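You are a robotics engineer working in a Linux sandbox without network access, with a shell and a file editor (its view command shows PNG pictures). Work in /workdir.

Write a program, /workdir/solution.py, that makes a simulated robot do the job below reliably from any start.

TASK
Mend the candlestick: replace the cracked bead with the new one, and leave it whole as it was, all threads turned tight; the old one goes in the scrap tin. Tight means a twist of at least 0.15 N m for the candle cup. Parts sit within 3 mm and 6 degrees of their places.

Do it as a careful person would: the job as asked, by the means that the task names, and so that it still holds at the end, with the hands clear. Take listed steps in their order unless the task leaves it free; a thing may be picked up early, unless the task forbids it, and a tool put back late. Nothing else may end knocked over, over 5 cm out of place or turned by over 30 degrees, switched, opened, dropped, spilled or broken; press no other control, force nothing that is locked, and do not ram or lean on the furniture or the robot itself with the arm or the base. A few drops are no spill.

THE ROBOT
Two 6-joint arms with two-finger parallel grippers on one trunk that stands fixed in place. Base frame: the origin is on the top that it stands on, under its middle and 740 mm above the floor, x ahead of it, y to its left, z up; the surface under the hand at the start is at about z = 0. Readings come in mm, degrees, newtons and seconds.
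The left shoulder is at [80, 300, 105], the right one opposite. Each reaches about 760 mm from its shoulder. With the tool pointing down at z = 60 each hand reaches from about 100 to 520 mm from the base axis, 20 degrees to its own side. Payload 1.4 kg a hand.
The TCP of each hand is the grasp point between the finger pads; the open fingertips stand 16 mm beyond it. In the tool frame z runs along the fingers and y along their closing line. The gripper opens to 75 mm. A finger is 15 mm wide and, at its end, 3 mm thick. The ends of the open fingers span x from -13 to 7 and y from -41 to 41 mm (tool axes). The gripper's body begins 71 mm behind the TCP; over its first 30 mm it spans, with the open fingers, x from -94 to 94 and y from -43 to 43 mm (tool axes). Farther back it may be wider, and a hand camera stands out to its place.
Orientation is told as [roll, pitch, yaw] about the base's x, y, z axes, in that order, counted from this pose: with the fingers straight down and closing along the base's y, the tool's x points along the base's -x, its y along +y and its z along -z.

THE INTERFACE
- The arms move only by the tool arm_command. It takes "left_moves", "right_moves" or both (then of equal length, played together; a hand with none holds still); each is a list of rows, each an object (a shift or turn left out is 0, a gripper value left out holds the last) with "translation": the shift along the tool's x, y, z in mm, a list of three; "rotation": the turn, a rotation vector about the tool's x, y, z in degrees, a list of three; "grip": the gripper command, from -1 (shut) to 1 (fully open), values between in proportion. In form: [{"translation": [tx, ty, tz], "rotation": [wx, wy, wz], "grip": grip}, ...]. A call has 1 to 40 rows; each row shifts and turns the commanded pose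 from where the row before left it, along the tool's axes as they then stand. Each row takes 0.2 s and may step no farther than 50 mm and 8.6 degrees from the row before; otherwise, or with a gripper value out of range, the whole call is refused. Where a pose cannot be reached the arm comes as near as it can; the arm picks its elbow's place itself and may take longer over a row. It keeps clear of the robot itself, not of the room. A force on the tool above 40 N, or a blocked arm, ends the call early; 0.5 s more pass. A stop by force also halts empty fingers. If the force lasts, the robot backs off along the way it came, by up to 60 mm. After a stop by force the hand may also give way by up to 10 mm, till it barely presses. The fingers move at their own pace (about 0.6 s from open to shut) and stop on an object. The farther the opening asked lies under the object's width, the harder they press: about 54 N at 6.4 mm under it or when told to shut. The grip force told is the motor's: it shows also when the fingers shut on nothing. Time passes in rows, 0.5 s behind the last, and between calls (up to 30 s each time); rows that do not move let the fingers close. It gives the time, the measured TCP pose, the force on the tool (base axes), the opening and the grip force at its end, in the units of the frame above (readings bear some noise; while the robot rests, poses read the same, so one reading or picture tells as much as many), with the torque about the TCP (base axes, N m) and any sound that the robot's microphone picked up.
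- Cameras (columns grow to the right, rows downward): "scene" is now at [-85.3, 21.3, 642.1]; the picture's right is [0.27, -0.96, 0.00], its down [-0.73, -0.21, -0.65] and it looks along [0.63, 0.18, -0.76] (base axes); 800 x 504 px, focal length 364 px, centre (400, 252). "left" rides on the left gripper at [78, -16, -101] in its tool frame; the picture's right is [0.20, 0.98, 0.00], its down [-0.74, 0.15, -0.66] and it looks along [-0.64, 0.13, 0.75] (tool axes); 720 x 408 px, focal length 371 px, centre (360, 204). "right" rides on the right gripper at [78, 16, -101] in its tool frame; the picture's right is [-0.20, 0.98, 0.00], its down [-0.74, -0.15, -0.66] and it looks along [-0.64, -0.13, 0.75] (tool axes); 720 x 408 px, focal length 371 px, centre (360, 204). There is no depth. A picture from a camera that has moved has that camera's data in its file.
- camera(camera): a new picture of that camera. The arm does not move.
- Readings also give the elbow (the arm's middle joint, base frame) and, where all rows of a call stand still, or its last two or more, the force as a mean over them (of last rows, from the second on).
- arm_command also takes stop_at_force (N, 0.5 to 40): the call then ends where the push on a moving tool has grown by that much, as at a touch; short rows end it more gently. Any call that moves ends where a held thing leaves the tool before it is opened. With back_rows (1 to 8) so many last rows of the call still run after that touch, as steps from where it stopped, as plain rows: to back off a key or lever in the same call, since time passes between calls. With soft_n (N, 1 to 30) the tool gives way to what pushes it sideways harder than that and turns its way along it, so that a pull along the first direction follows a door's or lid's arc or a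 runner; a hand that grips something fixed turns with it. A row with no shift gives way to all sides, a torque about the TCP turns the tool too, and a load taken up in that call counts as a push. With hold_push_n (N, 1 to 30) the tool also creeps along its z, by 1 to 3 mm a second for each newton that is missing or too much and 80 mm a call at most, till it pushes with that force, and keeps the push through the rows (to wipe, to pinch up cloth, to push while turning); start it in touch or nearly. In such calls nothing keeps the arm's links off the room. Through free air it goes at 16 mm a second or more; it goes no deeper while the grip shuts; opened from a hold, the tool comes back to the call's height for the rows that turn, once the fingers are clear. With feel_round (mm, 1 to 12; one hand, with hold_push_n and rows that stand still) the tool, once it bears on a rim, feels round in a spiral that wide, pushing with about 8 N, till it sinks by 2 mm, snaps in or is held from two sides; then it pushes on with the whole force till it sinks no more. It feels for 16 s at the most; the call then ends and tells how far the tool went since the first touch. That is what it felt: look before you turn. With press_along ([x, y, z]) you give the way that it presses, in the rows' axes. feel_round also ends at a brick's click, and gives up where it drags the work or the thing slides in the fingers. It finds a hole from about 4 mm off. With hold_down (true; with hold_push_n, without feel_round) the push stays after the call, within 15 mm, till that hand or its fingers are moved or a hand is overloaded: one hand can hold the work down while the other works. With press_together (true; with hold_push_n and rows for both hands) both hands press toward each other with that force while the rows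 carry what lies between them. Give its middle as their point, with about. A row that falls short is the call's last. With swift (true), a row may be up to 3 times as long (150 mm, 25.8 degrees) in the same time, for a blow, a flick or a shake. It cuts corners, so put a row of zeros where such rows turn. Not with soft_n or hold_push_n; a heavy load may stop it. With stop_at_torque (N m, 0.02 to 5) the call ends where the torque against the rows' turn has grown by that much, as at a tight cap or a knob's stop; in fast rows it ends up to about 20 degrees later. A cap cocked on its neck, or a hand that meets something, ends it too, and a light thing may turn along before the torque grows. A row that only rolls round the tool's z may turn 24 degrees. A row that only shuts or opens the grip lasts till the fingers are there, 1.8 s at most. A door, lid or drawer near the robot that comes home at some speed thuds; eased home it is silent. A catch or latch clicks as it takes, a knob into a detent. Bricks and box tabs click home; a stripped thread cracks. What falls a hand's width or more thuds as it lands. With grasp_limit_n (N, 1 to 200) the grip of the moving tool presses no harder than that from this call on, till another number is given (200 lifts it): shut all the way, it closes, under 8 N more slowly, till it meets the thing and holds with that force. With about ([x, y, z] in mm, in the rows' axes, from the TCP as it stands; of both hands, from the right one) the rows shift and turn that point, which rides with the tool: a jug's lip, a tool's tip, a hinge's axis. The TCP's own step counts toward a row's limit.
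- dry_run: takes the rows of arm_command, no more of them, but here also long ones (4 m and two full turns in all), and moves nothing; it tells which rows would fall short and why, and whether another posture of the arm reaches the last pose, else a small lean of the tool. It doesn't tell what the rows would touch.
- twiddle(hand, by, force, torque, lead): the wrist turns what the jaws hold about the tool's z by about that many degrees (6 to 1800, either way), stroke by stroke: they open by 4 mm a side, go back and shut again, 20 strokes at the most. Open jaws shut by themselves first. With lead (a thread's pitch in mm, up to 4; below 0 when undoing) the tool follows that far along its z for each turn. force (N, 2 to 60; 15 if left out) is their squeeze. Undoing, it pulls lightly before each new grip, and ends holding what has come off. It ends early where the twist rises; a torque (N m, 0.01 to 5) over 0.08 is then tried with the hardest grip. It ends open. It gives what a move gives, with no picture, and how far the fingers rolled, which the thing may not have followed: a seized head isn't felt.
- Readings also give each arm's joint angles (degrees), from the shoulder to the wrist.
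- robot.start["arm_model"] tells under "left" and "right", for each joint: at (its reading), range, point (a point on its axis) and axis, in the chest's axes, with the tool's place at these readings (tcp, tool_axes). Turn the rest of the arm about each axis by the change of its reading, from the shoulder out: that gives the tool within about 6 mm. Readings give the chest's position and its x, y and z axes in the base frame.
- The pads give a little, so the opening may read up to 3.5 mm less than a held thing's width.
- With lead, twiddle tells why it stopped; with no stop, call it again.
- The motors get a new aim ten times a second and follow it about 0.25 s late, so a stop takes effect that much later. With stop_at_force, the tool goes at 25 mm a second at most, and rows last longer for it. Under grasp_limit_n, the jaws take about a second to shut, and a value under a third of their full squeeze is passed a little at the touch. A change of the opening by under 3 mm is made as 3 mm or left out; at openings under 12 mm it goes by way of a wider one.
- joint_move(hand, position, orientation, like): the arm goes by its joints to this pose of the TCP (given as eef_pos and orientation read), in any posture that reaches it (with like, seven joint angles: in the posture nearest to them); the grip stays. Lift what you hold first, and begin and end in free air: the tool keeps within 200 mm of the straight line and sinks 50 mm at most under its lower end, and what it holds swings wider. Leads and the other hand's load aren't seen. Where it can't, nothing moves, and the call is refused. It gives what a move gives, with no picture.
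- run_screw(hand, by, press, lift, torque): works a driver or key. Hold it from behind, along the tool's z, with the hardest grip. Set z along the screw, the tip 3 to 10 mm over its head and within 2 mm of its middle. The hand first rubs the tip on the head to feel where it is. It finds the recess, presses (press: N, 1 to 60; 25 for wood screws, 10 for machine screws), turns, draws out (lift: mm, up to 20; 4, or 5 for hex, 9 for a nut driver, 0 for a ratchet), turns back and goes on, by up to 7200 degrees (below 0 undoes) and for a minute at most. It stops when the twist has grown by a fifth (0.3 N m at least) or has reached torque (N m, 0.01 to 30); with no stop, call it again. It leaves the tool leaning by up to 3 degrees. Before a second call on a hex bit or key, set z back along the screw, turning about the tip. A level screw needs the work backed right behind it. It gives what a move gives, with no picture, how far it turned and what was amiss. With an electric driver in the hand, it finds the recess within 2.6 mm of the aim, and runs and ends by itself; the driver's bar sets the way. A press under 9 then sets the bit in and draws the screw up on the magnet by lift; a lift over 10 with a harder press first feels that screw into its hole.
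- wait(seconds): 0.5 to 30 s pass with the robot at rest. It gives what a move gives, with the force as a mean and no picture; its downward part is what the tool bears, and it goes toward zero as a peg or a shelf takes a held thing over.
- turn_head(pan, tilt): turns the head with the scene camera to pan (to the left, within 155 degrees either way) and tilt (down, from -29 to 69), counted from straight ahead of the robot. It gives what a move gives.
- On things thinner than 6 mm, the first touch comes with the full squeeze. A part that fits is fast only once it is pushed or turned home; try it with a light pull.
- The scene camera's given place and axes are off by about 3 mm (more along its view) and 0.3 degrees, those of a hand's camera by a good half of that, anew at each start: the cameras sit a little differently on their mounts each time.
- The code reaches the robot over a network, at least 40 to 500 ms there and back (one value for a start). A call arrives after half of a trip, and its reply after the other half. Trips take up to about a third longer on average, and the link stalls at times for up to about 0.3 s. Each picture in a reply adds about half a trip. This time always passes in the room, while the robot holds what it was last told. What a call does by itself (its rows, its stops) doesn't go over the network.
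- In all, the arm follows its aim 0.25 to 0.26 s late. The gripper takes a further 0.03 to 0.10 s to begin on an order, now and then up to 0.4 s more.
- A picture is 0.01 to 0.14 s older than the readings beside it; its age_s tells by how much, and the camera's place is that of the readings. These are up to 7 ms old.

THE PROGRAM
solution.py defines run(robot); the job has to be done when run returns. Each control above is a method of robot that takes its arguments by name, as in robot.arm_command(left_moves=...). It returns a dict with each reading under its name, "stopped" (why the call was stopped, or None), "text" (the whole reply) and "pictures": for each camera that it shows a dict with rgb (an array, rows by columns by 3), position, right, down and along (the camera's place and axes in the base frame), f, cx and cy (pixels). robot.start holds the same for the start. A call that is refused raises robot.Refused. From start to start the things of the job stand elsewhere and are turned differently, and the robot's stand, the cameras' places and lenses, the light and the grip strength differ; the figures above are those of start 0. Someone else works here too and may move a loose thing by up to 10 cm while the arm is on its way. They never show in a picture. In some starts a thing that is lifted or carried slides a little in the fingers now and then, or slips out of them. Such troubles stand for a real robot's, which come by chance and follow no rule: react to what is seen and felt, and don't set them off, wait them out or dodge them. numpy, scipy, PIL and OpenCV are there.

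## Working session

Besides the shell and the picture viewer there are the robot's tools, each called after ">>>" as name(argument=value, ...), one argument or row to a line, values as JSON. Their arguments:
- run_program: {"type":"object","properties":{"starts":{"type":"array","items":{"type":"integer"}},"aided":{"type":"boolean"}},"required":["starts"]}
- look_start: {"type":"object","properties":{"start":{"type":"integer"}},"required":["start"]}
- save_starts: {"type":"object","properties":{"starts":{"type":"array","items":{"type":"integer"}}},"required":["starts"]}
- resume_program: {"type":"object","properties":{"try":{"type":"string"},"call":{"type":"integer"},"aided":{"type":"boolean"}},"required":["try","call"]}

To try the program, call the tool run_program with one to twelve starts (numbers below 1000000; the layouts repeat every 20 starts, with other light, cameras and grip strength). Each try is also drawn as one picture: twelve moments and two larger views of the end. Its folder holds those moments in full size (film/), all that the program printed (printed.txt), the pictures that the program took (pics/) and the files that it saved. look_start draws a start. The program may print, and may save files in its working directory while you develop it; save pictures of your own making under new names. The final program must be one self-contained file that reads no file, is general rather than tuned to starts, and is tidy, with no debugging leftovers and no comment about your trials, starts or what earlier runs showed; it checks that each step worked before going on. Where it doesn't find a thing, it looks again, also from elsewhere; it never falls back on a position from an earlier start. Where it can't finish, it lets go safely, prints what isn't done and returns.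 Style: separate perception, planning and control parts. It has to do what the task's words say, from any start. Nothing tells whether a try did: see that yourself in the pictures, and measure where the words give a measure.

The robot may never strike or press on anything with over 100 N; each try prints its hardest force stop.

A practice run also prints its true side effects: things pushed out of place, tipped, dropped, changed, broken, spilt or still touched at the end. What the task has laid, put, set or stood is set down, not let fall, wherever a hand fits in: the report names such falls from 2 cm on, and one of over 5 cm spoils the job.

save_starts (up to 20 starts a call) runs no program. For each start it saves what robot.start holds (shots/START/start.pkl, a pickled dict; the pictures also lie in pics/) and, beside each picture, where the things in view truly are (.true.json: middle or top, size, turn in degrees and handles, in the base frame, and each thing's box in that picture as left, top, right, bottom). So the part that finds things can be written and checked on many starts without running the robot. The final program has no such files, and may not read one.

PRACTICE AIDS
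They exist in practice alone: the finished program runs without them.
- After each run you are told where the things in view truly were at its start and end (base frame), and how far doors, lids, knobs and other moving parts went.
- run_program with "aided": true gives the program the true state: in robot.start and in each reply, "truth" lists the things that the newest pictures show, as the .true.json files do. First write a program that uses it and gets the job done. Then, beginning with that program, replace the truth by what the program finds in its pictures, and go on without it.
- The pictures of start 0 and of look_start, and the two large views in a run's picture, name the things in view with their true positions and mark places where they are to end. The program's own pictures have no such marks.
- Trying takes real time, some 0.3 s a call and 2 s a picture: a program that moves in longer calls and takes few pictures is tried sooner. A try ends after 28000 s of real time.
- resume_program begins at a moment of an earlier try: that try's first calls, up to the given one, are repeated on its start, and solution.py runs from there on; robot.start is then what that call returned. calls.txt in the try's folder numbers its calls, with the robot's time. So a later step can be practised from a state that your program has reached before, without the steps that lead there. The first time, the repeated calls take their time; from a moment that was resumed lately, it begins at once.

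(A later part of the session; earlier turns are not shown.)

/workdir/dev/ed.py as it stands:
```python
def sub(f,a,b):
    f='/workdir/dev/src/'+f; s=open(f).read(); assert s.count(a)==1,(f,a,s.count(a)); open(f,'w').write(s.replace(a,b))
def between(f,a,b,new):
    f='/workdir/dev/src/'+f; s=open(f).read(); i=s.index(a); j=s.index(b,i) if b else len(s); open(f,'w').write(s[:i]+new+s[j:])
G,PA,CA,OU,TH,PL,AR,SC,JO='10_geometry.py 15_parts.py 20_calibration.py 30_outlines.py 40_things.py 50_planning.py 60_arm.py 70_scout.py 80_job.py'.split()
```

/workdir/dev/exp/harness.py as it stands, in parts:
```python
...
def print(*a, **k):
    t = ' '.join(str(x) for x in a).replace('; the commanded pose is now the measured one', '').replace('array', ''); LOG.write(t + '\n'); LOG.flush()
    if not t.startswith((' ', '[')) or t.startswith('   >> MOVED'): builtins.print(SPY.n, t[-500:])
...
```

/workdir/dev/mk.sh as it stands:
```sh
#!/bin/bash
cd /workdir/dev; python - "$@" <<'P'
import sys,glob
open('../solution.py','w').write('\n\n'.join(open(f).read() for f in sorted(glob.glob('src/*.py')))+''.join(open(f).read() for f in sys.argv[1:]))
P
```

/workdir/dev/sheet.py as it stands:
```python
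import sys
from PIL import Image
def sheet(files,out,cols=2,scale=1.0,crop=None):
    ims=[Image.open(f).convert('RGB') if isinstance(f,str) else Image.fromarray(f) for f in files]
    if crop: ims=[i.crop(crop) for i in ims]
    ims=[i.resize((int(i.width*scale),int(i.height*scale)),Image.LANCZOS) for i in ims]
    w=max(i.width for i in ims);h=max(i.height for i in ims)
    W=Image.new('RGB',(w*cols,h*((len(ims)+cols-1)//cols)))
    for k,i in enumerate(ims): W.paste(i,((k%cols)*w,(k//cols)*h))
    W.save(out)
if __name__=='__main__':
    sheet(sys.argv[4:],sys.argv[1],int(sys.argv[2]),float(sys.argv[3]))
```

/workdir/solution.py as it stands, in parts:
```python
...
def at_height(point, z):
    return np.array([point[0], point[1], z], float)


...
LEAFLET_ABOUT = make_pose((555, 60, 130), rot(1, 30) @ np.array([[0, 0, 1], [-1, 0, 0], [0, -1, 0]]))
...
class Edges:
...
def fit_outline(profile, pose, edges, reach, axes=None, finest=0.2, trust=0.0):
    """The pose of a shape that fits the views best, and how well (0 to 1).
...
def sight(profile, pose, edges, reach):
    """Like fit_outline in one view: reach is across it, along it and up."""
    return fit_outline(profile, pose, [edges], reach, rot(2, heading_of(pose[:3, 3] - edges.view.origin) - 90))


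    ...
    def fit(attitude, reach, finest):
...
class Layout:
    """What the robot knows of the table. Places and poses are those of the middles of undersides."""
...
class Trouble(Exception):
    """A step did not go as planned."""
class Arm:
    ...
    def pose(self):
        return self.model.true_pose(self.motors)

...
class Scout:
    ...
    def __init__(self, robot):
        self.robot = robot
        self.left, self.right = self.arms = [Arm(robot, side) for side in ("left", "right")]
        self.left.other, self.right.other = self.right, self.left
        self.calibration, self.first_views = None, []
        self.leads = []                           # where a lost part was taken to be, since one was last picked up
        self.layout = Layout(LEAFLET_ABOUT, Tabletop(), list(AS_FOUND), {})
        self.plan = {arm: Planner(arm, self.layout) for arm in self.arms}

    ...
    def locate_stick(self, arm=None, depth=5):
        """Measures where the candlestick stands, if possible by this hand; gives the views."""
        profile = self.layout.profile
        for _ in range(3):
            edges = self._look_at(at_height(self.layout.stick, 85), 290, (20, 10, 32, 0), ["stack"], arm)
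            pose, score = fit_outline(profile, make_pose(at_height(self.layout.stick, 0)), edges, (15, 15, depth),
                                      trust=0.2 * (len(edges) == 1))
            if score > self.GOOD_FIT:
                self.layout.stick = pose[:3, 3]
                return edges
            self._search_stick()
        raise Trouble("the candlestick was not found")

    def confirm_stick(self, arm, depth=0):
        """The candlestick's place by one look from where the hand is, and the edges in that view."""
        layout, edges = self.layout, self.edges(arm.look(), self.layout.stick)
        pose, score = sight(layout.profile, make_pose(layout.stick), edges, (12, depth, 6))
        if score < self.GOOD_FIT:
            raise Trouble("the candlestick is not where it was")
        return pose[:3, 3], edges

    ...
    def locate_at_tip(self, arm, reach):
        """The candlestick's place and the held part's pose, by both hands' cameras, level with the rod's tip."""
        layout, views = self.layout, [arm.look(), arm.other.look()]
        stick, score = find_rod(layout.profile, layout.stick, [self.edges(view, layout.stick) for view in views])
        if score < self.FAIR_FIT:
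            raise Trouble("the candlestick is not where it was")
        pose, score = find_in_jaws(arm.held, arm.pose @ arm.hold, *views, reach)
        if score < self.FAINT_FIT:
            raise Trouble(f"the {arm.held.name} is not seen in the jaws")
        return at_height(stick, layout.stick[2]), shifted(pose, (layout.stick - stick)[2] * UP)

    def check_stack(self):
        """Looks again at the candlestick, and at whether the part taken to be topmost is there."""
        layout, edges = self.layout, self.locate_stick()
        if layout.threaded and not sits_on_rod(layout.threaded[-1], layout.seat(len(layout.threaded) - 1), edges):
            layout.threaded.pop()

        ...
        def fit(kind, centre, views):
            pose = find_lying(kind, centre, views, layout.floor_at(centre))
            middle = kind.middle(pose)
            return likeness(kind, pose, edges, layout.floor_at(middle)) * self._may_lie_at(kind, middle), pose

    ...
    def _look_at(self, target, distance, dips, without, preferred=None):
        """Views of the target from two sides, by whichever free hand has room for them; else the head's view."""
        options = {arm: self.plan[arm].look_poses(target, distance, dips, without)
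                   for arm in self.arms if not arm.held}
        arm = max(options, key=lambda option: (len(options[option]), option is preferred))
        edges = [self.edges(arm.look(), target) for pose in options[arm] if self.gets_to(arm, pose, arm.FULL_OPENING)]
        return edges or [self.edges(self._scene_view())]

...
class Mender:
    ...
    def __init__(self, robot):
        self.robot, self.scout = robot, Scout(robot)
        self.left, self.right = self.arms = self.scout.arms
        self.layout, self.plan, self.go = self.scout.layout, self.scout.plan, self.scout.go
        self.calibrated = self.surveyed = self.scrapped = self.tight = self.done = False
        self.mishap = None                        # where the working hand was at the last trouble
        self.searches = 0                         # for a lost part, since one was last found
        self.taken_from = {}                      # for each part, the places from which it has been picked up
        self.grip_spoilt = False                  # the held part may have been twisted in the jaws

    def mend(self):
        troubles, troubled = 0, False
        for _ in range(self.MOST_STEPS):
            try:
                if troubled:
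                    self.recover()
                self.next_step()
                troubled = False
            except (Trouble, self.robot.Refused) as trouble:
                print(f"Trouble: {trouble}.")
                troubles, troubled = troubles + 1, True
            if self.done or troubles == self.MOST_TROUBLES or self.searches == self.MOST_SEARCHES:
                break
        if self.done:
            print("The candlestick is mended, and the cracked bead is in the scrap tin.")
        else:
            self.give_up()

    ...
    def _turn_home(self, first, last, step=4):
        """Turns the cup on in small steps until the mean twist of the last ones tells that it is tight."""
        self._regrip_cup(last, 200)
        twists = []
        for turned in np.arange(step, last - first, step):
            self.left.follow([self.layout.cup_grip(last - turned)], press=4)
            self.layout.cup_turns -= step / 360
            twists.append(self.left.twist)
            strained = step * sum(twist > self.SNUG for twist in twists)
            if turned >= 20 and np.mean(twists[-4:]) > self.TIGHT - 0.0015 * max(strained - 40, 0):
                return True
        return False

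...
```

```bash
cd /workdir/dev; cat > /tmp/e.py <<'E'
from ed import *
sub(SC, """        self.layout = Layout(LEAFLET_ABOUT,""", """        self.complaints = []                      # about poor fits
        self.layout = Layout(LEAFLET_ABOUT,""")
sub(SC, """        for _ in range(3):
            edges = self._look_at(at_height(self.layout.stick, 85)""", """        for least in (self.GOOD_FIT, self.FAIR_FIT, self.FAINT_FIT):    # a wide view backs the later tries
            edges = self._look_at(at_height(self.layout.stick, 85)""")
sub(SC, """            if score > self.GOOD_FIT:
                self.layout.stick = pose[:3, 3]
                return edges
""", """            if score > least or all(sight(profile, pose, one, (2, 12, 4))[1] > least for one in edges):
                self.layout.stick = pose[:3, 3]
                return edges
""")
sub(SC, """        if score < self.GOOD_FIT:
            raise Trouble("the candlestick is not where it was")
""", """        self._check_fit(score, self.GOOD_FIT, "the candlestick is not where it was")
""")
sub(SC, """        if score < self.GOOD_FIT:
            raise Trouble(f"the {part.name} is not where it was")
""", """        self._check_fit(score, self.GOOD_FIT, f"the {part.name} is not under the hand")
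""")
sub(SC, """        if score < self.FAIR_FIT:
            raise Trouble("the candlestick is not where it was")
""", """        self._check_fit(score, self.FAIR_FIT, "the rod is not where it was")
""")
sub(SC, """        if score < self.FAINT_FIT:
            raise Trouble(f"the {arm.held.name} is not seen in the jaws")
""", """        self._check_fit(score, self.FAINT_FIT, f"the {arm.held.name} is not seen in the jaws")
""")
sub(SC, """    def check_stack(self):
""", """    def _check_fit(self, score, least, complaint):
        \"\"\"Raises trouble at a poor fit. If fresh looks keep leading to it, the picture is faint and less will do.\"\"\"
        if score < least * 0.85 ** np.clip(self.complaints.count(complaint) - 1, 0, 2):
            self.complaints.append(complaint)
            raise Trouble(complaint)

    def check_stack(self):
""")
sub(JO, """            if turned >= 20 and np.mean(twists[-4:]) > self.TIGHT - 0.0015 * max(strained - 40, 0):
""", """            self.cup_twist = np.mean(twists[-4:])
            if turned >= 20 and self.cup_twist > self.TIGHT - 0.0015 * max(strained - 40, 0):
""")
sub(JO, """        self.searches = 0                         # for""", """        self.cup_twist = 0.0                      # as last read in turning it home
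        self.searches = 0                         # for""")
sub(JO, """            print("The candlestick is mended, and the cracked bead is in the scrap tin.")
""", """            print(f"The candlestick is mended, its cup turned to a reading of {self.cup_twist:.2f} N m, "
                  "and the cracked bead is in the scrap tin.")
""")
E
PYTHONPATH=. python /tmp/e.py; ./mk.sh; awk 'length>120{print FILENAME": "FNR": "length}' src/*.py; diff bak/solution_061.py ../solution.py; cat >> t80.py <<'E'
Q,sc=fit_outline(prof,P,es,(15,15,16)); print(sc,[sight(prof,Q,e,(2,12,4))[1] for e in es])
E
python t80.py 061_start104 | tail -1
```

```text
1639a1640
>         self.complaints = []                      # about poor fits
1707c1708
<         for _ in range(3):
---
>         for least in (self.GOOD_FIT, self.FAIR_FIT, self.FAINT_FIT):    # a wide view backs the later tries
1711c1712
<             if score > self.GOOD_FIT:
---
>             if score > least or all(sight(profile, pose, one, (2, 12, 4))[1] > least for one in edges):
1721,1722c1722
<         if score < self.GOOD_FIT:
<             raise Trouble("the candlestick is not where it was")
---
>         self._check_fit(score, self.GOOD_FIT, "the candlestick is not where it was")
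1751,1752c1751
<         if score < self.GOOD_FIT:
<             raise Trouble(f"the {part.name} is not where it was")
---
>         self._check_fit(score, self.GOOD_FIT, f"the {part.name} is not under the hand")
1759,1760c1758
<         if score < self.FAIR_FIT:
<             raise Trouble("the candlestick is not where it was")
---
>         self._check_fit(score, self.FAIR_FIT, "the rod is not where it was")
1762,1763c1760
<         if score < self.FAINT_FIT:
<             raise Trouble(f"the {arm.held.name} is not seen in the jaws")
---
>         self._check_fit(score, self.FAINT_FIT, f"the {arm.held.name} is not seen in the jaws")
1765a1763,1768
>     def _check_fit(self, score, least, complaint):
>         """Raises trouble at a poor fit. If fresh looks keep leading to it, the picture is faint and less will do."""
>         if score < least * 0.85 ** np.clip(self.complaints.count(complaint) - 1, 0, 2):
>             self.complaints.append(complaint)
>             raise Trouble(complaint)
> 
1945a1949
>         self.cup_twist = 0.0                      # as last read in turning it home
1964c1968,1969
<             print("The candlestick is mended, and the cracked bead is in the scrap tin.")
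---
>             print(f"The candlestick is mended, its cup turned to a reading of {self.cup_twist:.2f} N m, "
>                   "and the cracked bead is in the scrap tin.")
2345c2350,2351
<             if turned >= 20 and np.mean(twists[-4:]) > self.TIGHT - 0.0015 * max(strained - 40, 0):
---
>             self.cup_twist = np.mean(twists[-4:])
>             if turned >= 20 and self.cup_twist > self.TIGHT - 0.0015 * max(strained - 40, 0):
0.21277018708733428 [np.float64(0.3233509732039837), np.float64(0.3369728760969037)]
```

View /workdir/runs/061_start108/film.png

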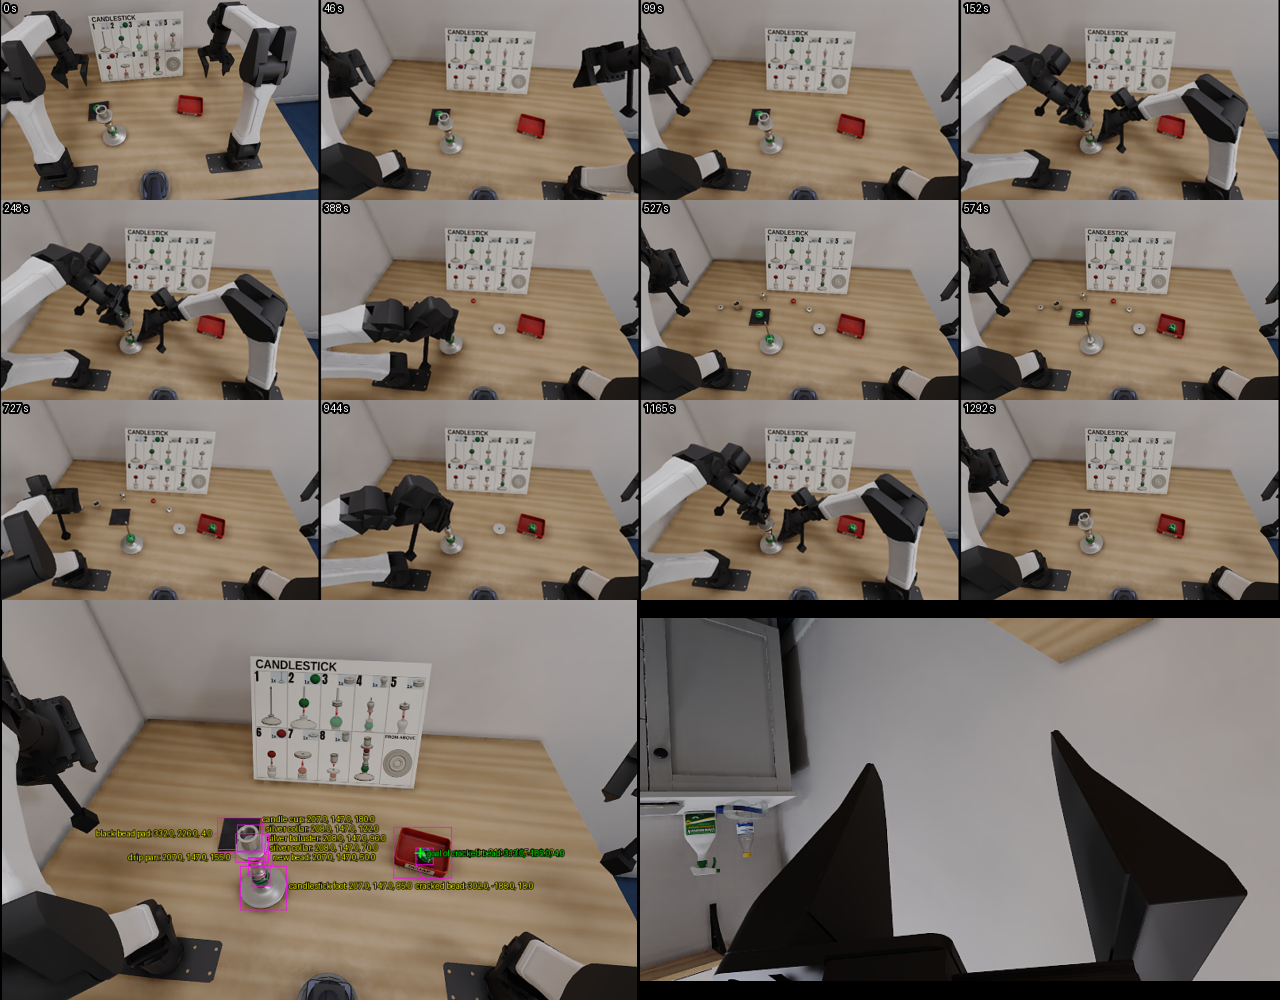

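```bash
cd /workdir/dev; cp -r src bak/src_062; cp ../solution.py bak/solution_062.py
```

```text
(no output)
```

>>> run_program(
  starts=[104,112,113,114,115,116,117,118,119,124,130,131],
)

```text
start 104: the program ran to its end; ended at 1235 s after 642 calls; force stops 0; side effects: none; picture: runs/063_start104/film.png
truly, at the start (base frame, mm): candlestick foot middle [243.0, 39.0, 85.0], turned -68.0 degrees; new bead middle [297.0, 199.0, 22.0], turned -73.0 degrees; silver collar middle [243.0, 39.0, 70.0], turned -68.0 degrees; silver baluster middle [243.0, 39.0, 96.0], turned -68.0 degrees; silver collar middle [243.0, 39.0, 122.0], turned -68.0 degrees; drip pan middle [243.0, 39.0, 155.0], turned -68.0 degrees; candle cup middle [243.0, 39.0, 180.0], turned -68.0 degrees; cracked bead middle [243.0, 39.0, 50.0], turned -68.0 degrees; stick tin top [316.0, -184.0, 4.0], turned -67.0 degrees; black bead pad middle [297.0, 199.0, 4.0], turned -73.0 degrees; scrap tin middle [316.0, -184.0, 14.0], turned -67.0 degrees; candlestick leaflet middle [587.0, 88.0, 133.0], turned -91.0 degrees
truly, at the end (base frame, mm): candlestick foot middle [249.0, 38.0, 85.0], turned -72.0 degrees; new bead middle [249.0, 38.0, 50.0], turned -156.0 degrees; silver collar middle [249.0, 38.0, 70.0], turned -73.0 degrees; silver baluster middle [249.0, 38.0, 96.0], turned -75.0 degrees; silver collar middle [250.0, 38.0, 122.0], turned -74.0 degrees; jasper bead middle [250.0, 38.0, 138.0], turned -74.0 degrees; drip pan middle [249.0, 38.0, 155.0], turned -63.0 degrees; candle cup middle [249.0, 38.0, 180.0], turned -138.0 degrees; cracked bead middle [307.0, -181.0, 21.0], turned -101.0 degrees; stick tin top [316.0, -184.0, 4.0], turned -67.0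 degrees; black bead pad middle [297.0, 199.0, 4.0], turned -73.0 degrees; scrap tin middle [316.0, -184.0, 14.0], turned -67.0 degrees
The candlestick is mended, its cup turned to a reading of 0.34 N m, and the cracked bead is in the scrap tin.

start 112: the program ran to its end; ended at 1296 s after 680 calls; force stops 0; side effects: none; picture: runs/063_start112/film.png
truly, at the start (base frame, mm): candlestick foot middle [235.0, 59.0, 85.0], turned -77.0 degrees; new bead middle [205.0, 332.0, 22.0], turned -91.0 degrees; silver collar middle [235.0, 59.0, 70.0], turned -77.0 degrees; silver baluster middle [235.0, 59.0, 96.0], turned -77.0 degrees; silver collar middle [235.0, 59.0, 122.0], turned -77.0 degrees; drip pan middle [235.0, 59.0, 155.0], turned -77.0 degrees; candle cup middle [235.0, 59.0, 180.0], turned -77.0 degrees; cracked bead middle [235.0, 59.0, 50.0], turned -77.0 degrees; stick tin top [223.0, -110.0, 4.0], turned -93.0 degrees; black bead pad middle [205.0, 332.0, 4.0], turned -91.0 degrees; candlestick leaflet middle [495.0, 72.0, 133.0], turned -94.0 degrees; scrap tin middle [223.0, -110.0, 14.0], turned -93.0 degrees
truly, at the end (base frame, mm): candlestick foot middle [236.0, 57.0, 85.0], turned -73.0 degrees; new bead middle [236.0, 56.0, 50.0], turned 82.0 degrees; silver collar middle [237.0, 56.0, 70.0], turned -76.0 degrees; silver baluster middle [237.0, 57.0, 96.0], turned -91.0 degrees; silver collar middle [236.0, 57.0, 122.0], turned -73.0 degrees; jasper bead middle [236.0, 57.0, 138.0], turned -90.0 degrees; drip pan middle [236.0, 57.0, 155.0], turned -74.0 degrees; candle cup middle [236.0, 57.0, 180.0], turned -141.0 degrees; cracked bead middle [219.0, -107.0, 21.0], turned -87.0 degrees; stick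 tin top [223.0, -110.0, 4.0], turned -93.0 degrees; black bead pad middle [205.0, 332.0, 4.0], turned -91.0 degrees; scrap tin middle [223.0, -110.0, 14.0], turned -93.0 degrees
The candlestick is mended, its cup turned to a reading of 0.31 N m, and the cracked bead is in the scrap tin.

start 113: the program ran to its end; ended at 1169 s after 581 calls; force stops 0; side effects: none; picture: runs/063_start113/film.png
truly, at the start (base frame, mm): candlestick foot middle [342.0, 137.0, 85.0], turned -89.0 degrees; new bead middle [274.0, 251.0, 22.0], turned -79.0 degrees; silver collar middle [342.0, 137.0, 70.0], turned -89.0 degrees; silver baluster middle [342.0, 137.0, 96.0], turned -89.0 degrees; silver collar middle [342.0, 137.0, 122.0], turned -89.0 degrees; drip pan middle [342.0, 137.0, 155.0], turned -89.0 degrees; candle cup middle [342.0, 137.0, 180.0], turned -89.0 degrees; cracked bead middle [342.0, 137.0, 50.0], turned -89.0 degrees; stick tin top [266.0, -119.0, 4.0], turned -99.0 degrees; black bead pad middle [274.0, 251.0, 4.0], turned -79.0 degrees; candlestick leaflet middle [543.0, 103.0, 133.0], turned -81.0 degrees; scrap tin middle [266.0, -119.0, 14.0], turned -99.0 degrees
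truly, at the end (base frame, mm): candlestick foot middle [341.0, 132.0, 85.0], turned -87.0 degrees; new bead middle [341.0, 132.0, 50.0], turned -155.0 degrees; silver collar middle [342.0, 132.0, 70.0], turned -88.0 degrees; silver baluster middle [342.0, 133.0, 96.0], turned -75.0 degrees; silver collar middle [341.0, 132.0, 122.0], turned -88.0 degrees; jasper bead middle [342.0, 132.0, 138.0], turned -74.0 degrees; drip pan middle [341.0, 132.0, 155.0], turned -88.0 degrees; candle cup middle [341.0, 132.0, 180.0], turned -145.0 degrees; cracked bead middle [269.0, -119.0, 21.0], turned -85.0 degrees; stick tin top [266.0, -119.0, 4.0], turned -99.0 degrees; black bead pad middle [274.0, 252.0, 4.0], turned -79.0 degrees; scrap tin middle [266.0, -119.0, 14.0], turned -99.0 degrees
The candlestick is mended, its cup turned to a reading of 0.32 N m, and the cracked bead is in the scrap tin.

start 114: the program ran to its end; ended at 1310 s after 612 calls; force stops 0; side effects: none; picture: runs/063_start114/film.png
truly, at the start (base frame, mm): candlestick foot middle [294.0, 161.0, 85.0], turned -28.0 degrees; new bead middle [255.0, 282.0, 22.0], turned -82.0 degrees; silver collar middle [294.0, 161.0, 70.0], turned -28.0 degrees; silver baluster middle [294.0, 161.0, 96.0], turned -28.0 degrees; silver collar middle [294.0, 161.0, 122.0], turned -28.0 degrees; drip pan middle [294.0, 161.0, 155.0], turned -28.0 degrees; candle cup middle [294.0, 161.0, 180.0], turned -28.0 degrees; cracked bead middle [294.0, 161.0, 50.0], turned -28.0 degrees; stick tin top [277.0, -188.0, 4.0], turned -95.0 degrees; black bead pad middle [255.0, 282.0, 4.0], turned -82.0 degrees; scrap tin middle [277.0, -188.0, 14.0], turned -95.0 degrees; candlestick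 leaflet middle [522.0, -37.0, 133.0], turned -96.0 degrees
truly, at the end (base frame, mm): candlestick foot middle [294.0, 162.0, 85.0], turned -25.0 degrees; new bead middle [294.0, 161.0, 50.0], turned -75.0 degrees; silver collar middle [295.0, 162.0, 70.0], turned -26.0 degrees; silver baluster middle [295.0, 162.0, 96.0], turned -29.0 degrees; silver collar middle [294.0, 161.0, 122.0], turned -13.0 degrees; jasper bead middle [295.0, 161.0, 138.0], turned -24.0 degrees; drip pan middle [295.0, 161.0, 155.0], turned -26.0 degrees; candle cup middle [294.0, 162.0, 180.0], turned -72.0 degrees; cracked bead middle [266.0, -191.0, 18.0], turned -67.0 degrees; stick tin top [277.0, -188.0, 4.0], turned -95.0 degrees; black bead pad middle [255.0, 282.0, 4.0], turned -82.0 degrees; scrap tin middle [277.0, -188.0, 14.0], turned -95.0 degrees
The candlestick is mended, its cup turned to a reading of 0.34 N m, and the cracked bead is in the scrap tin.

start 115: the program ran to its end; ended at 1396 s after 661 calls; force stops 0; side effects: none; picture: runs/063_start115/film.png
truly, at the start (base frame, mm): candlestick foot middle [179.0, 0.0, 85.0], turned -147.0 degrees; new bead middle [299.0, 230.0, 22.0], turned -93.0 degrees; silver collar middle [179.0, 0.0, 70.0], turned -147.0 degrees; silver baluster middle [179.0, 0.0, 96.0], turned -147.0 degrees; silver collar middle [179.0, 0.0, 122.0], turned -147.0 degrees; drip pan middle [179.0, 0.0, 155.0], turned -147.0 degrees; candle cup middle [179.0, 0.0, 180.0], turned -147.0 degrees; cracked bead middle [179.0, 0.0, 50.0], turned -147.0 degrees; stick tin top [313.0, -180.0, 4.0], turned -76.0 degrees; black bead pad middle [299.0, 230.0, 4.0], turned -93.0 degrees; scrap tin middle [313.0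, -180.0, 14.0], turned -76.0 degrees; candlestick leaflet middle [597.0, 31.0, 133.0], turned -99.0 degrees
truly, at the end (base frame, mm): candlestick foot middle [178.0, -2.0, 85.0], turned -148.0 degrees; new bead middle [178.0, -2.0, 50.0], turned 168.0 degrees; silver collar middle [178.0, -2.0, 70.0], turned -161.0 degrees; silver baluster middle [178.0, -3.0, 96.0], turned 168.0 degrees; silver collar middle [178.0, -3.0, 122.0], turned -130.0 degrees; jasper bead middle [178.0, -3.0, 138.0], turned -103.0 degrees; drip pan middle [178.0, -3.0, 155.0], turned -146.0 degrees; candle cup middle [178.0, -2.0, 180.0], turned -145.0 degrees; cracked bead middle [300.0, -182.0, 18.0], turned 135.0 degrees; stick tin top [313.0, -180.0, 4.0], turned -76.0 degrees; black bead pad middle [299.0, 230.0, 4.0], turned -93.0 degrees; scrap tin middle [313.0, -180.0, 14.0], turned -76.0 degrees
Trouble: stopped in row 7 (left hand): the held thing left the tool; the commanded pose is now the measured one.
The candlestick is mended, its cup turned to a reading of 0.32 N m, and the cracked bead is in the scrap tin.

start 116: the program ran to its end; ended at 1298 s after 629 calls; force stops 0; side effects: none; picture: runs/063_start116/film.png
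truly, at the start (base frame, mm): candlestick foot middle [384.0, 106.0, 85.0], turned -93.0 degrees; new bead middle [304.0, 286.0, 22.0], turned -90.0 degrees; silver collar middle [384.0, 106.0, 70.0], turned -93.0 degrees; silver baluster middle [384.0, 106.0, 96.0], turned -93.0 degrees; silver collar middle [384.0, 106.0, 122.0], turned -93.0 degrees; drip pan middle [384.0, 106.0, 155.0], turned -93.0 degrees; candle cup middle [384.0, 106.0, 180.0], turned -93.0 degrees; cracked bead middle [384.0, 106.0, 50.0], turned -93.0 degrees; stick tin top [317.0, -98.0, 4.0], turned -97.0 degrees; black bead pad middle [304.0, 286.0, 4.0], turned -90.0 degrees; scrap tin middle [317.0, -98.0, 14.0], turned -97.0 degrees; candlestick leaflet middle [594.0, 30.0, 133.0], turned -98.0 degrees
truly, at the end (base frame, mm): candlestick foot middle [388.0, 105.0, 85.0], turned -100.0 degrees; new bead middle [388.0, 105.0, 50.0], turned -167.0 degrees; silver collar middle [389.0, 105.0, 70.0], turned -93.0 degrees; silver baluster middle [389.0, 105.0, 96.0], turned -93.0 degrees; silver collar middle [388.0, 106.0, 122.0], turned -93.0 degrees; jasper bead middle [389.0, 105.0, 138.0], turned -94.0 degrees; drip pan middle [388.0, 106.0, 155.0], turned -79.0 degrees; candle cup middle [388.0, 105.0, 180.0], turned -138.0 degrees; cracked bead middle [310.0, -103.0, 18.0], turned -92.0 degrees; stick tin top [317.0, -98.0, 4.0], turned -97.0 degrees; black bead pad middle [304.0, 286.0, 4.0], turned -90.0 degrees; scrap tin middle [317.0, -98.0, 14.0], turned -97.0 degrees
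The candlestick is mended, its cup turned to a reading of 0.33 N m, and the cracked bead is in the scrap tin.

start 117: the program ran to its end; ended at 1184 s after 607 calls; force stops 0; side effects: none; picture: runs/063_start117/film.png
truly, at the start (base frame, mm): candlestick foot middle [280.0, 71.0, 85.0], turned -61.0 degrees; new bead middle [303.0, 229.0, 22.0], turned -80.0 degrees; silver collar middle [280.0, 71.0, 70.0], turned -61.0 degrees; silver baluster middle [280.0, 71.0, 96.0], turned -61.0 degrees; silver collar middle [280.0, 71.0, 122.0], turned -61.0 degrees; drip pan middle [280.0, 71.0, 155.0], turned -61.0 degrees; candle cup middle [280.0, 71.0, 180.0], turned -61.0 degrees; cracked bead middle [280.0, 71.0, 50.0], turned -61.0 degrees; stick tin top [322.0, -234.0, 4.0], turned -65.0 degrees; scrap tin middle [322.0, -234.0, 14.0], turned -65.0 degrees; black bead pad middle [303.0, 229.0, 4.0], turned -80.0 degrees; candlestick leaflet middle [566.0, 67.0, 133.0], turned -108.0 degrees
truly, at the end (base frame, mm): candlestick foot middle [278.0, 70.0, 85.0], turned -60.0 degrees; new bead middle [278.0, 70.0, 50.0], turned -168.0 degrees; silver collar middle [279.0, 70.0, 70.0], turned -64.0 degrees; silver baluster middle [278.0, 70.0, 96.0], turned -76.0 degrees; silver collar middle [279.0, 70.0, 122.0], turned -63.0 degrees; jasper bead middle [279.0, 70.0, 138.0], turned -79.0 degrees; drip pan middle [279.0, 70.0, 155.0], turned -63.0 degrees; candle cup middle [278.0, 70.0, 180.0], turned -109.0 degrees; cracked bead middle [307.0, -235.0, 18.0], turned -106.0 degrees; stick tin top [322.0, -234.0, 4.0], turned -65.0 degrees; black bead pad middle [303.0, 229.0, 4.0], turned -80.0 degrees; scrap tin middle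 [322.0, -234.0, 14.0], turned -65.0 degrees
The candlestick is mended, its cup turned to a reading of 0.30 N m, and the cracked bead is in the scrap tin.

start 118: the program ran to its end; ended at 1163 s after 588 calls; force stops 0; side effects: none; picture: runs/063_start118/film.png
truly, at the start (base frame, mm): candlestick foot middle [390.0, 93.0, 85.0], turned -88.0 degrees; new bead middle [296.0, 288.0, 22.0], turned -82.0 degrees; silver collar middle [390.0, 93.0, 70.0], turned -88.0 degrees; silver baluster middle [390.0, 93.0, 96.0], turned -88.0 degrees; silver collar middle [390.0, 93.0, 122.0], turned -88.0 degrees; drip pan middle [390.0, 93.0, 155.0], turned -88.0 degrees; candle cup middle [390.0, 93.0, 180.0], turned -88.0 degrees; cracked bead middle [390.0, 93.0, 50.0], turned -88.0 degrees; stick tin top [313.0, -137.0, 4.0], turned -94.0 degrees; black bead pad middle [296.0, 288.0, 4.0], turned -82.0 degrees; scrap tin middle [313.0, -137.0, 14.0], turned -94.0 degrees; candlestick leaflet middle [597.0, 101.0, 133.0], turned -99.0 degrees
truly, at the end (base frame, mm): candlestick foot middle [393.0, 86.0, 85.0], turned -77.0 degrees; new bead middle [393.0, 85.0, 50.0], turned -148.0 degrees; silver collar middle [394.0, 86.0, 70.0], turned -77.0 degrees; silver baluster middle [393.0, 86.0, 96.0], turned -82.0 degrees; silver collar middle [394.0, 86.0, 122.0], turned -81.0 degrees; jasper bead middle [394.0, 86.0, 138.0], turned -81.0 degrees; drip pan middle [394.0, 86.0, 155.0], turned -72.0 degrees; candle cup middle [393.0, 86.0, 180.0], turned -130.0 degrees; cracked bead middle [306.0, -131.0, 20.0], turned -90.0 degrees; stick tin top [313.0, -137.0, 4.0], turned -94.0 degrees; black bead pad middle [296.0, 288.0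, 4.0], turned -82.0 degrees; scrap tin middle [313.0, -137.0, 14.0], turned -94.0 degrees
The candlestick is mended, its cup turned to a reading of 0.32 N m, and the cracked bead is in the scrap tin.

start 119: the program ran to its end; ended at 1295 s after 611 calls; force stops 0; side effects: none; picture: runs/063_start119/film.png
truly, at the start (base frame, mm): candlestick foot middle [322.0, 50.0, 85.0], turned -84.0 degrees; new bead middle [232.0, 313.0, 22.0], turned -91.0 degrees; silver collar middle [322.0, 50.0, 70.0], turned -84.0 degrees; silver baluster middle [322.0, 50.0, 96.0], turned -84.0 degrees; silver collar middle [322.0, 50.0, 122.0], turned -84.0 degrees; drip pan middle [322.0, 50.0, 155.0], turned -84.0 degrees; candle cup middle [322.0, 50.0, 180.0], turned -84.0 degrees; cracked bead middle [322.0, 50.0, 50.0], turned -84.0 degrees; stick tin top [197.0, -137.0, 4.0], turned -116.0 degrees; black bead pad middle [232.0, 313.0, 4.0], turned -91.0 degrees; candlestick leaflet middle [511.0, 117.0, 133.0], turned -88.0 degrees; scrap tin middle [197.0, -137.0, 14.0], turned -116.0 degrees
truly, at the end (base frame, mm): candlestick foot middle [321.0, 49.0, 85.0], turned -82.0 degrees; new bead middle [321.0, 49.0, 50.0], turned -126.0 degrees; silver collar middle [321.0, 49.0, 70.0], turned -45.0 degrees; silver baluster middle [321.0, 49.0, 96.0], turned -86.0 degrees; silver collar middle [321.0, 48.0, 122.0], turned -84.0 degrees; jasper bead middle [322.0, 49.0, 138.0], turned -55.0 degrees; drip pan middle [321.0, 49.0, 155.0], turned -57.0 degrees; candle cup middle [321.0, 49.0, 180.0], turned -132.0 degrees; cracked bead middle [196.0, -142.0, 21.0], turned -71.0 degrees; stick tin top [198.0, -137.0, 4.0], turned -116.0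 degrees; black bead pad middle [232.0, 313.0, 4.0], turned -91.0 degrees; scrap tin middle [198.0, -137.0, 14.0], turned -116.0 degrees; candlestick leaflet middle [511.0, 117.0, 133.0], turned -88.0 degrees
Trouble: the lower collar is not under the hand.
The candlestick is mended, its cup turned to a reading of 0.30 N m, and the cracked bead is in the scrap tin.

start 124: the program ran to its end; ended at 1552 s after 705 calls; force stops 0; side effects: none; picture: runs/063_start124/film.png
truly, at the start (base frame, mm): candlestick foot middle [243.0, 39.0, 85.0], turned -68.0 degrees; new bead middle [297.0, 199.0, 22.0], turned -73.0 degrees; silver collar middle [243.0, 39.0, 70.0], turned -68.0 degrees; silver baluster middle [243.0, 39.0, 96.0], turned -68.0 degrees; silver collar middle [243.0, 39.0, 122.0], turned -68.0 degrees; drip pan middle [243.0, 39.0, 155.0], turned -68.0 degrees; candle cup middle [243.0, 39.0, 180.0], turned -68.0 degrees; cracked bead middle [243.0, 39.0, 50.0], turned -68.0 degrees; stick tin top [316.0, -184.0, 4.0], turned -67.0 degrees; black bead pad middle [297.0, 199.0, 4.0], turned -73.0 degrees; scrap tin middle [316.0, -184.0, 14.0], turned -67.0 degrees; candlestick leaflet middle [587.0, 88.0, 133.0], turned -91.0 degrees
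truly, at the end (base frame, mm): candlestick foot middle [250.0, 39.0, 85.0], turned -68.0 degrees; new bead middle [250.0, 39.0, 50.0], turned -151.0 degrees; silver collar middle [250.0, 39.0, 70.0], turned -71.0 degrees; silver baluster middle [250.0, 39.0, 96.0], turned -71.0 degrees; silver collar middle [250.0, 39.0, 122.0], turned -87.0 degrees; jasper bead middle [250.0, 39.0, 138.0], turned -147.0 degrees; drip pan middle [251.0, 39.0, 155.0], turned -72.0 degrees; candle cup middle [250.0, 39.0, 180.0], turned -114.0 degrees; cracked bead middle [309.0, -182.0, 21.0], turned -98.0 degrees; stick tin top [316.0, -184.0, 4.0], turned -67.0 degrees; black bead pad middle [297.0, 199.0, 4.0], turned -73.0 degrees; scrap tin middle [316.0, -184.0, 14.0], turned -67.0 degrees
Trouble: the red bead is not under the hand.
Trouble: the candle cup did not find the rod.
The candlestick is mended, its cup turned to a reading of 0.31 N m, and the cracked bead is in the scrap tin.

start 130: the program ran to its end; ended at 1266 s after 668 calls; force stops 0; side effects: none; picture: runs/063_start130/film.png
truly, at the start (base frame, mm): candlestick foot middle [179.0, 68.0, 85.0], turned -118.0 degrees; new bead middle [237.0, 334.0, 22.0], turned -88.0 degrees; silver collar middle [179.0, 68.0, 70.0], turned -118.0 degrees; silver baluster middle [179.0, 68.0, 96.0], turned -118.0 degrees; silver collar middle [179.0, 68.0, 122.0], turned -118.0 degrees; drip pan middle [179.0, 68.0, 155.0], turned -118.0 degrees; candle cup middle [179.0, 68.0, 180.0], turned -118.0 degrees; cracked bead middle [179.0, 68.0, 50.0], turned -118.0 degrees; stick tin top [263.0, -135.0, 4.0], turned -59.0 degrees; black bead pad middle [237.0, 334.0, 4.0], turned -88.0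 degrees; scrap tin middle [263.0, -135.0, 14.0], turned -59.0 degrees; candlestick leaflet middle [522.0, 2.0, 133.0], turned -80.0 degrees
truly, at the end (base frame, mm): candlestick foot middle [176.0, 66.0, 85.0], turned -116.0 degrees; new bead middle [176.0, 67.0, 50.0], turned -103.0 degrees; silver collar middle [176.0, 66.0, 70.0], turned -137.0 degrees; silver baluster middle [177.0, 66.0, 96.0], turned -129.0 degrees; silver collar middle [177.0, 66.0, 122.0], turned -122.0 degrees; jasper bead middle [176.0, 66.0, 138.0], turned -121.0 degrees; drip pan middle [177.0, 66.0, 155.0], turned -88.0 degrees; candle cup middle [176.0, 66.0, 180.0], turned -119.0 degrees; cracked bead middle [252.0, -139.0, 18.0], turned -176.0 degrees; stick tin top [263.0, -135.0, 4.0], turned -59.0 degrees; black bead pad middle [237.0, 334.0, 4.0], turned -88.0 degrees; scrap tin middle [263.0, -135.0, 14.0], turned -59.0 degrees
The candlestick is mended, its cup turned to a reading of 0.33 N m, and the cracked bead is in the scrap tin.

start 131: the program ran to its end; ended at 1374 s after 725 calls; force stops 0; side effects: none; picture: runs/063_start131/film.png
truly, at the start (base frame, mm): candlestick foot middle [202.0, 73.0, 85.0], turned -68.0 degrees; new bead middle [275.0, 310.0, 22.0], turned -90.0 degrees; silver collar middle [202.0, 73.0, 70.0], turned -68.0 degrees; silver baluster middle [202.0, 73.0, 96.0], turned -68.0 degrees; silver collar middle [202.0, 73.0, 122.0], turned -68.0 degrees; drip pan middle [202.0, 73.0, 155.0], turned -68.0 degrees; candle cup middle [202.0, 73.0, 180.0], turned -68.0 degrees; cracked bead middle [202.0, 73.0, 50.0], turned -68.0 degrees; stick tin top [323.0, -113.0, 4.0], turned -98.0 degrees; black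 bead pad middle [275.0, 310.0, 4.0], turned -90.0 degrees; candlestick leaflet middle [534.0, 188.0, 133.0], turned -81.0 degrees; scrap tin middle [323.0, -113.0, 14.0], turned -98.0 degrees
truly, at the end (base frame, mm): candlestick foot middle [202.0, 70.0, 85.0], turned -66.0 degrees; new bead middle [202.0, 70.0, 50.0], turned 104.0 degrees; silver collar middle [202.0, 70.0, 70.0], turned -85.0 degrees; silver baluster middle [202.0, 70.0, 96.0], turned -61.0 degrees; silver collar middle [202.0, 70.0, 122.0], turned -65.0 degrees; jasper bead middle [202.0, 69.0, 138.0], turned -38.0 degrees; drip pan middle [202.0, 70.0, 155.0], turned -37.0 degrees; candle cup middle [202.0, 70.0, 180.0], turned -104.0 degrees; cracked bead middle [307.0, -120.0, 18.0], turned -101.0 degrees; stick tin top [323.0, -113.0, 4.0], turned -98.0 degrees; black bead pad middle [275.0, 310.0, 4.0], turned -90.0 degrees; candlestick leaflet middle [534.0, 188.0, 133.0], turned -81.0 degrees; scrap tin middle [323.0, -113.0, 14.0], turned -98.0 degrees
Trouble: the lower collar did not find the rod.
The candlestick is mended, its cup turned to a reading of 0.30 N m, and the cracked bead is in the scrap tin.
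```

View /workdir/runs/063_start115/film.png

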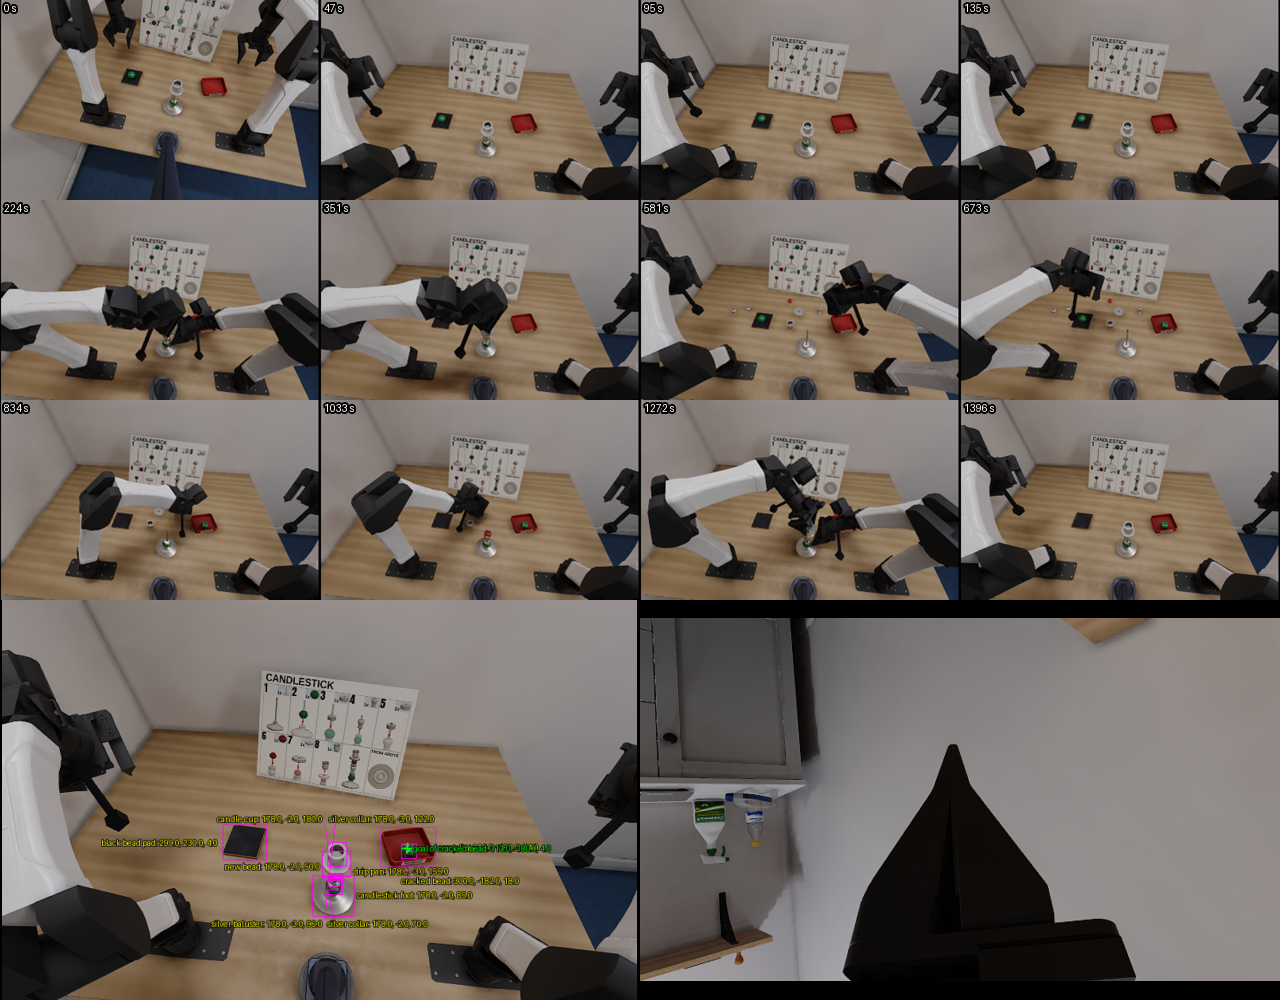

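```bash
cd /workdir; cmp solution.py dev/bak/solution_062.py && cmp solution.py runs/063_start131/solution.py && echo same; grep -n -i 'start [0-9]\|trial\|debug\|truth\|open(\|pickle\|TODO' solution.py; grep -c print solution.py
```

```text
same
7
```

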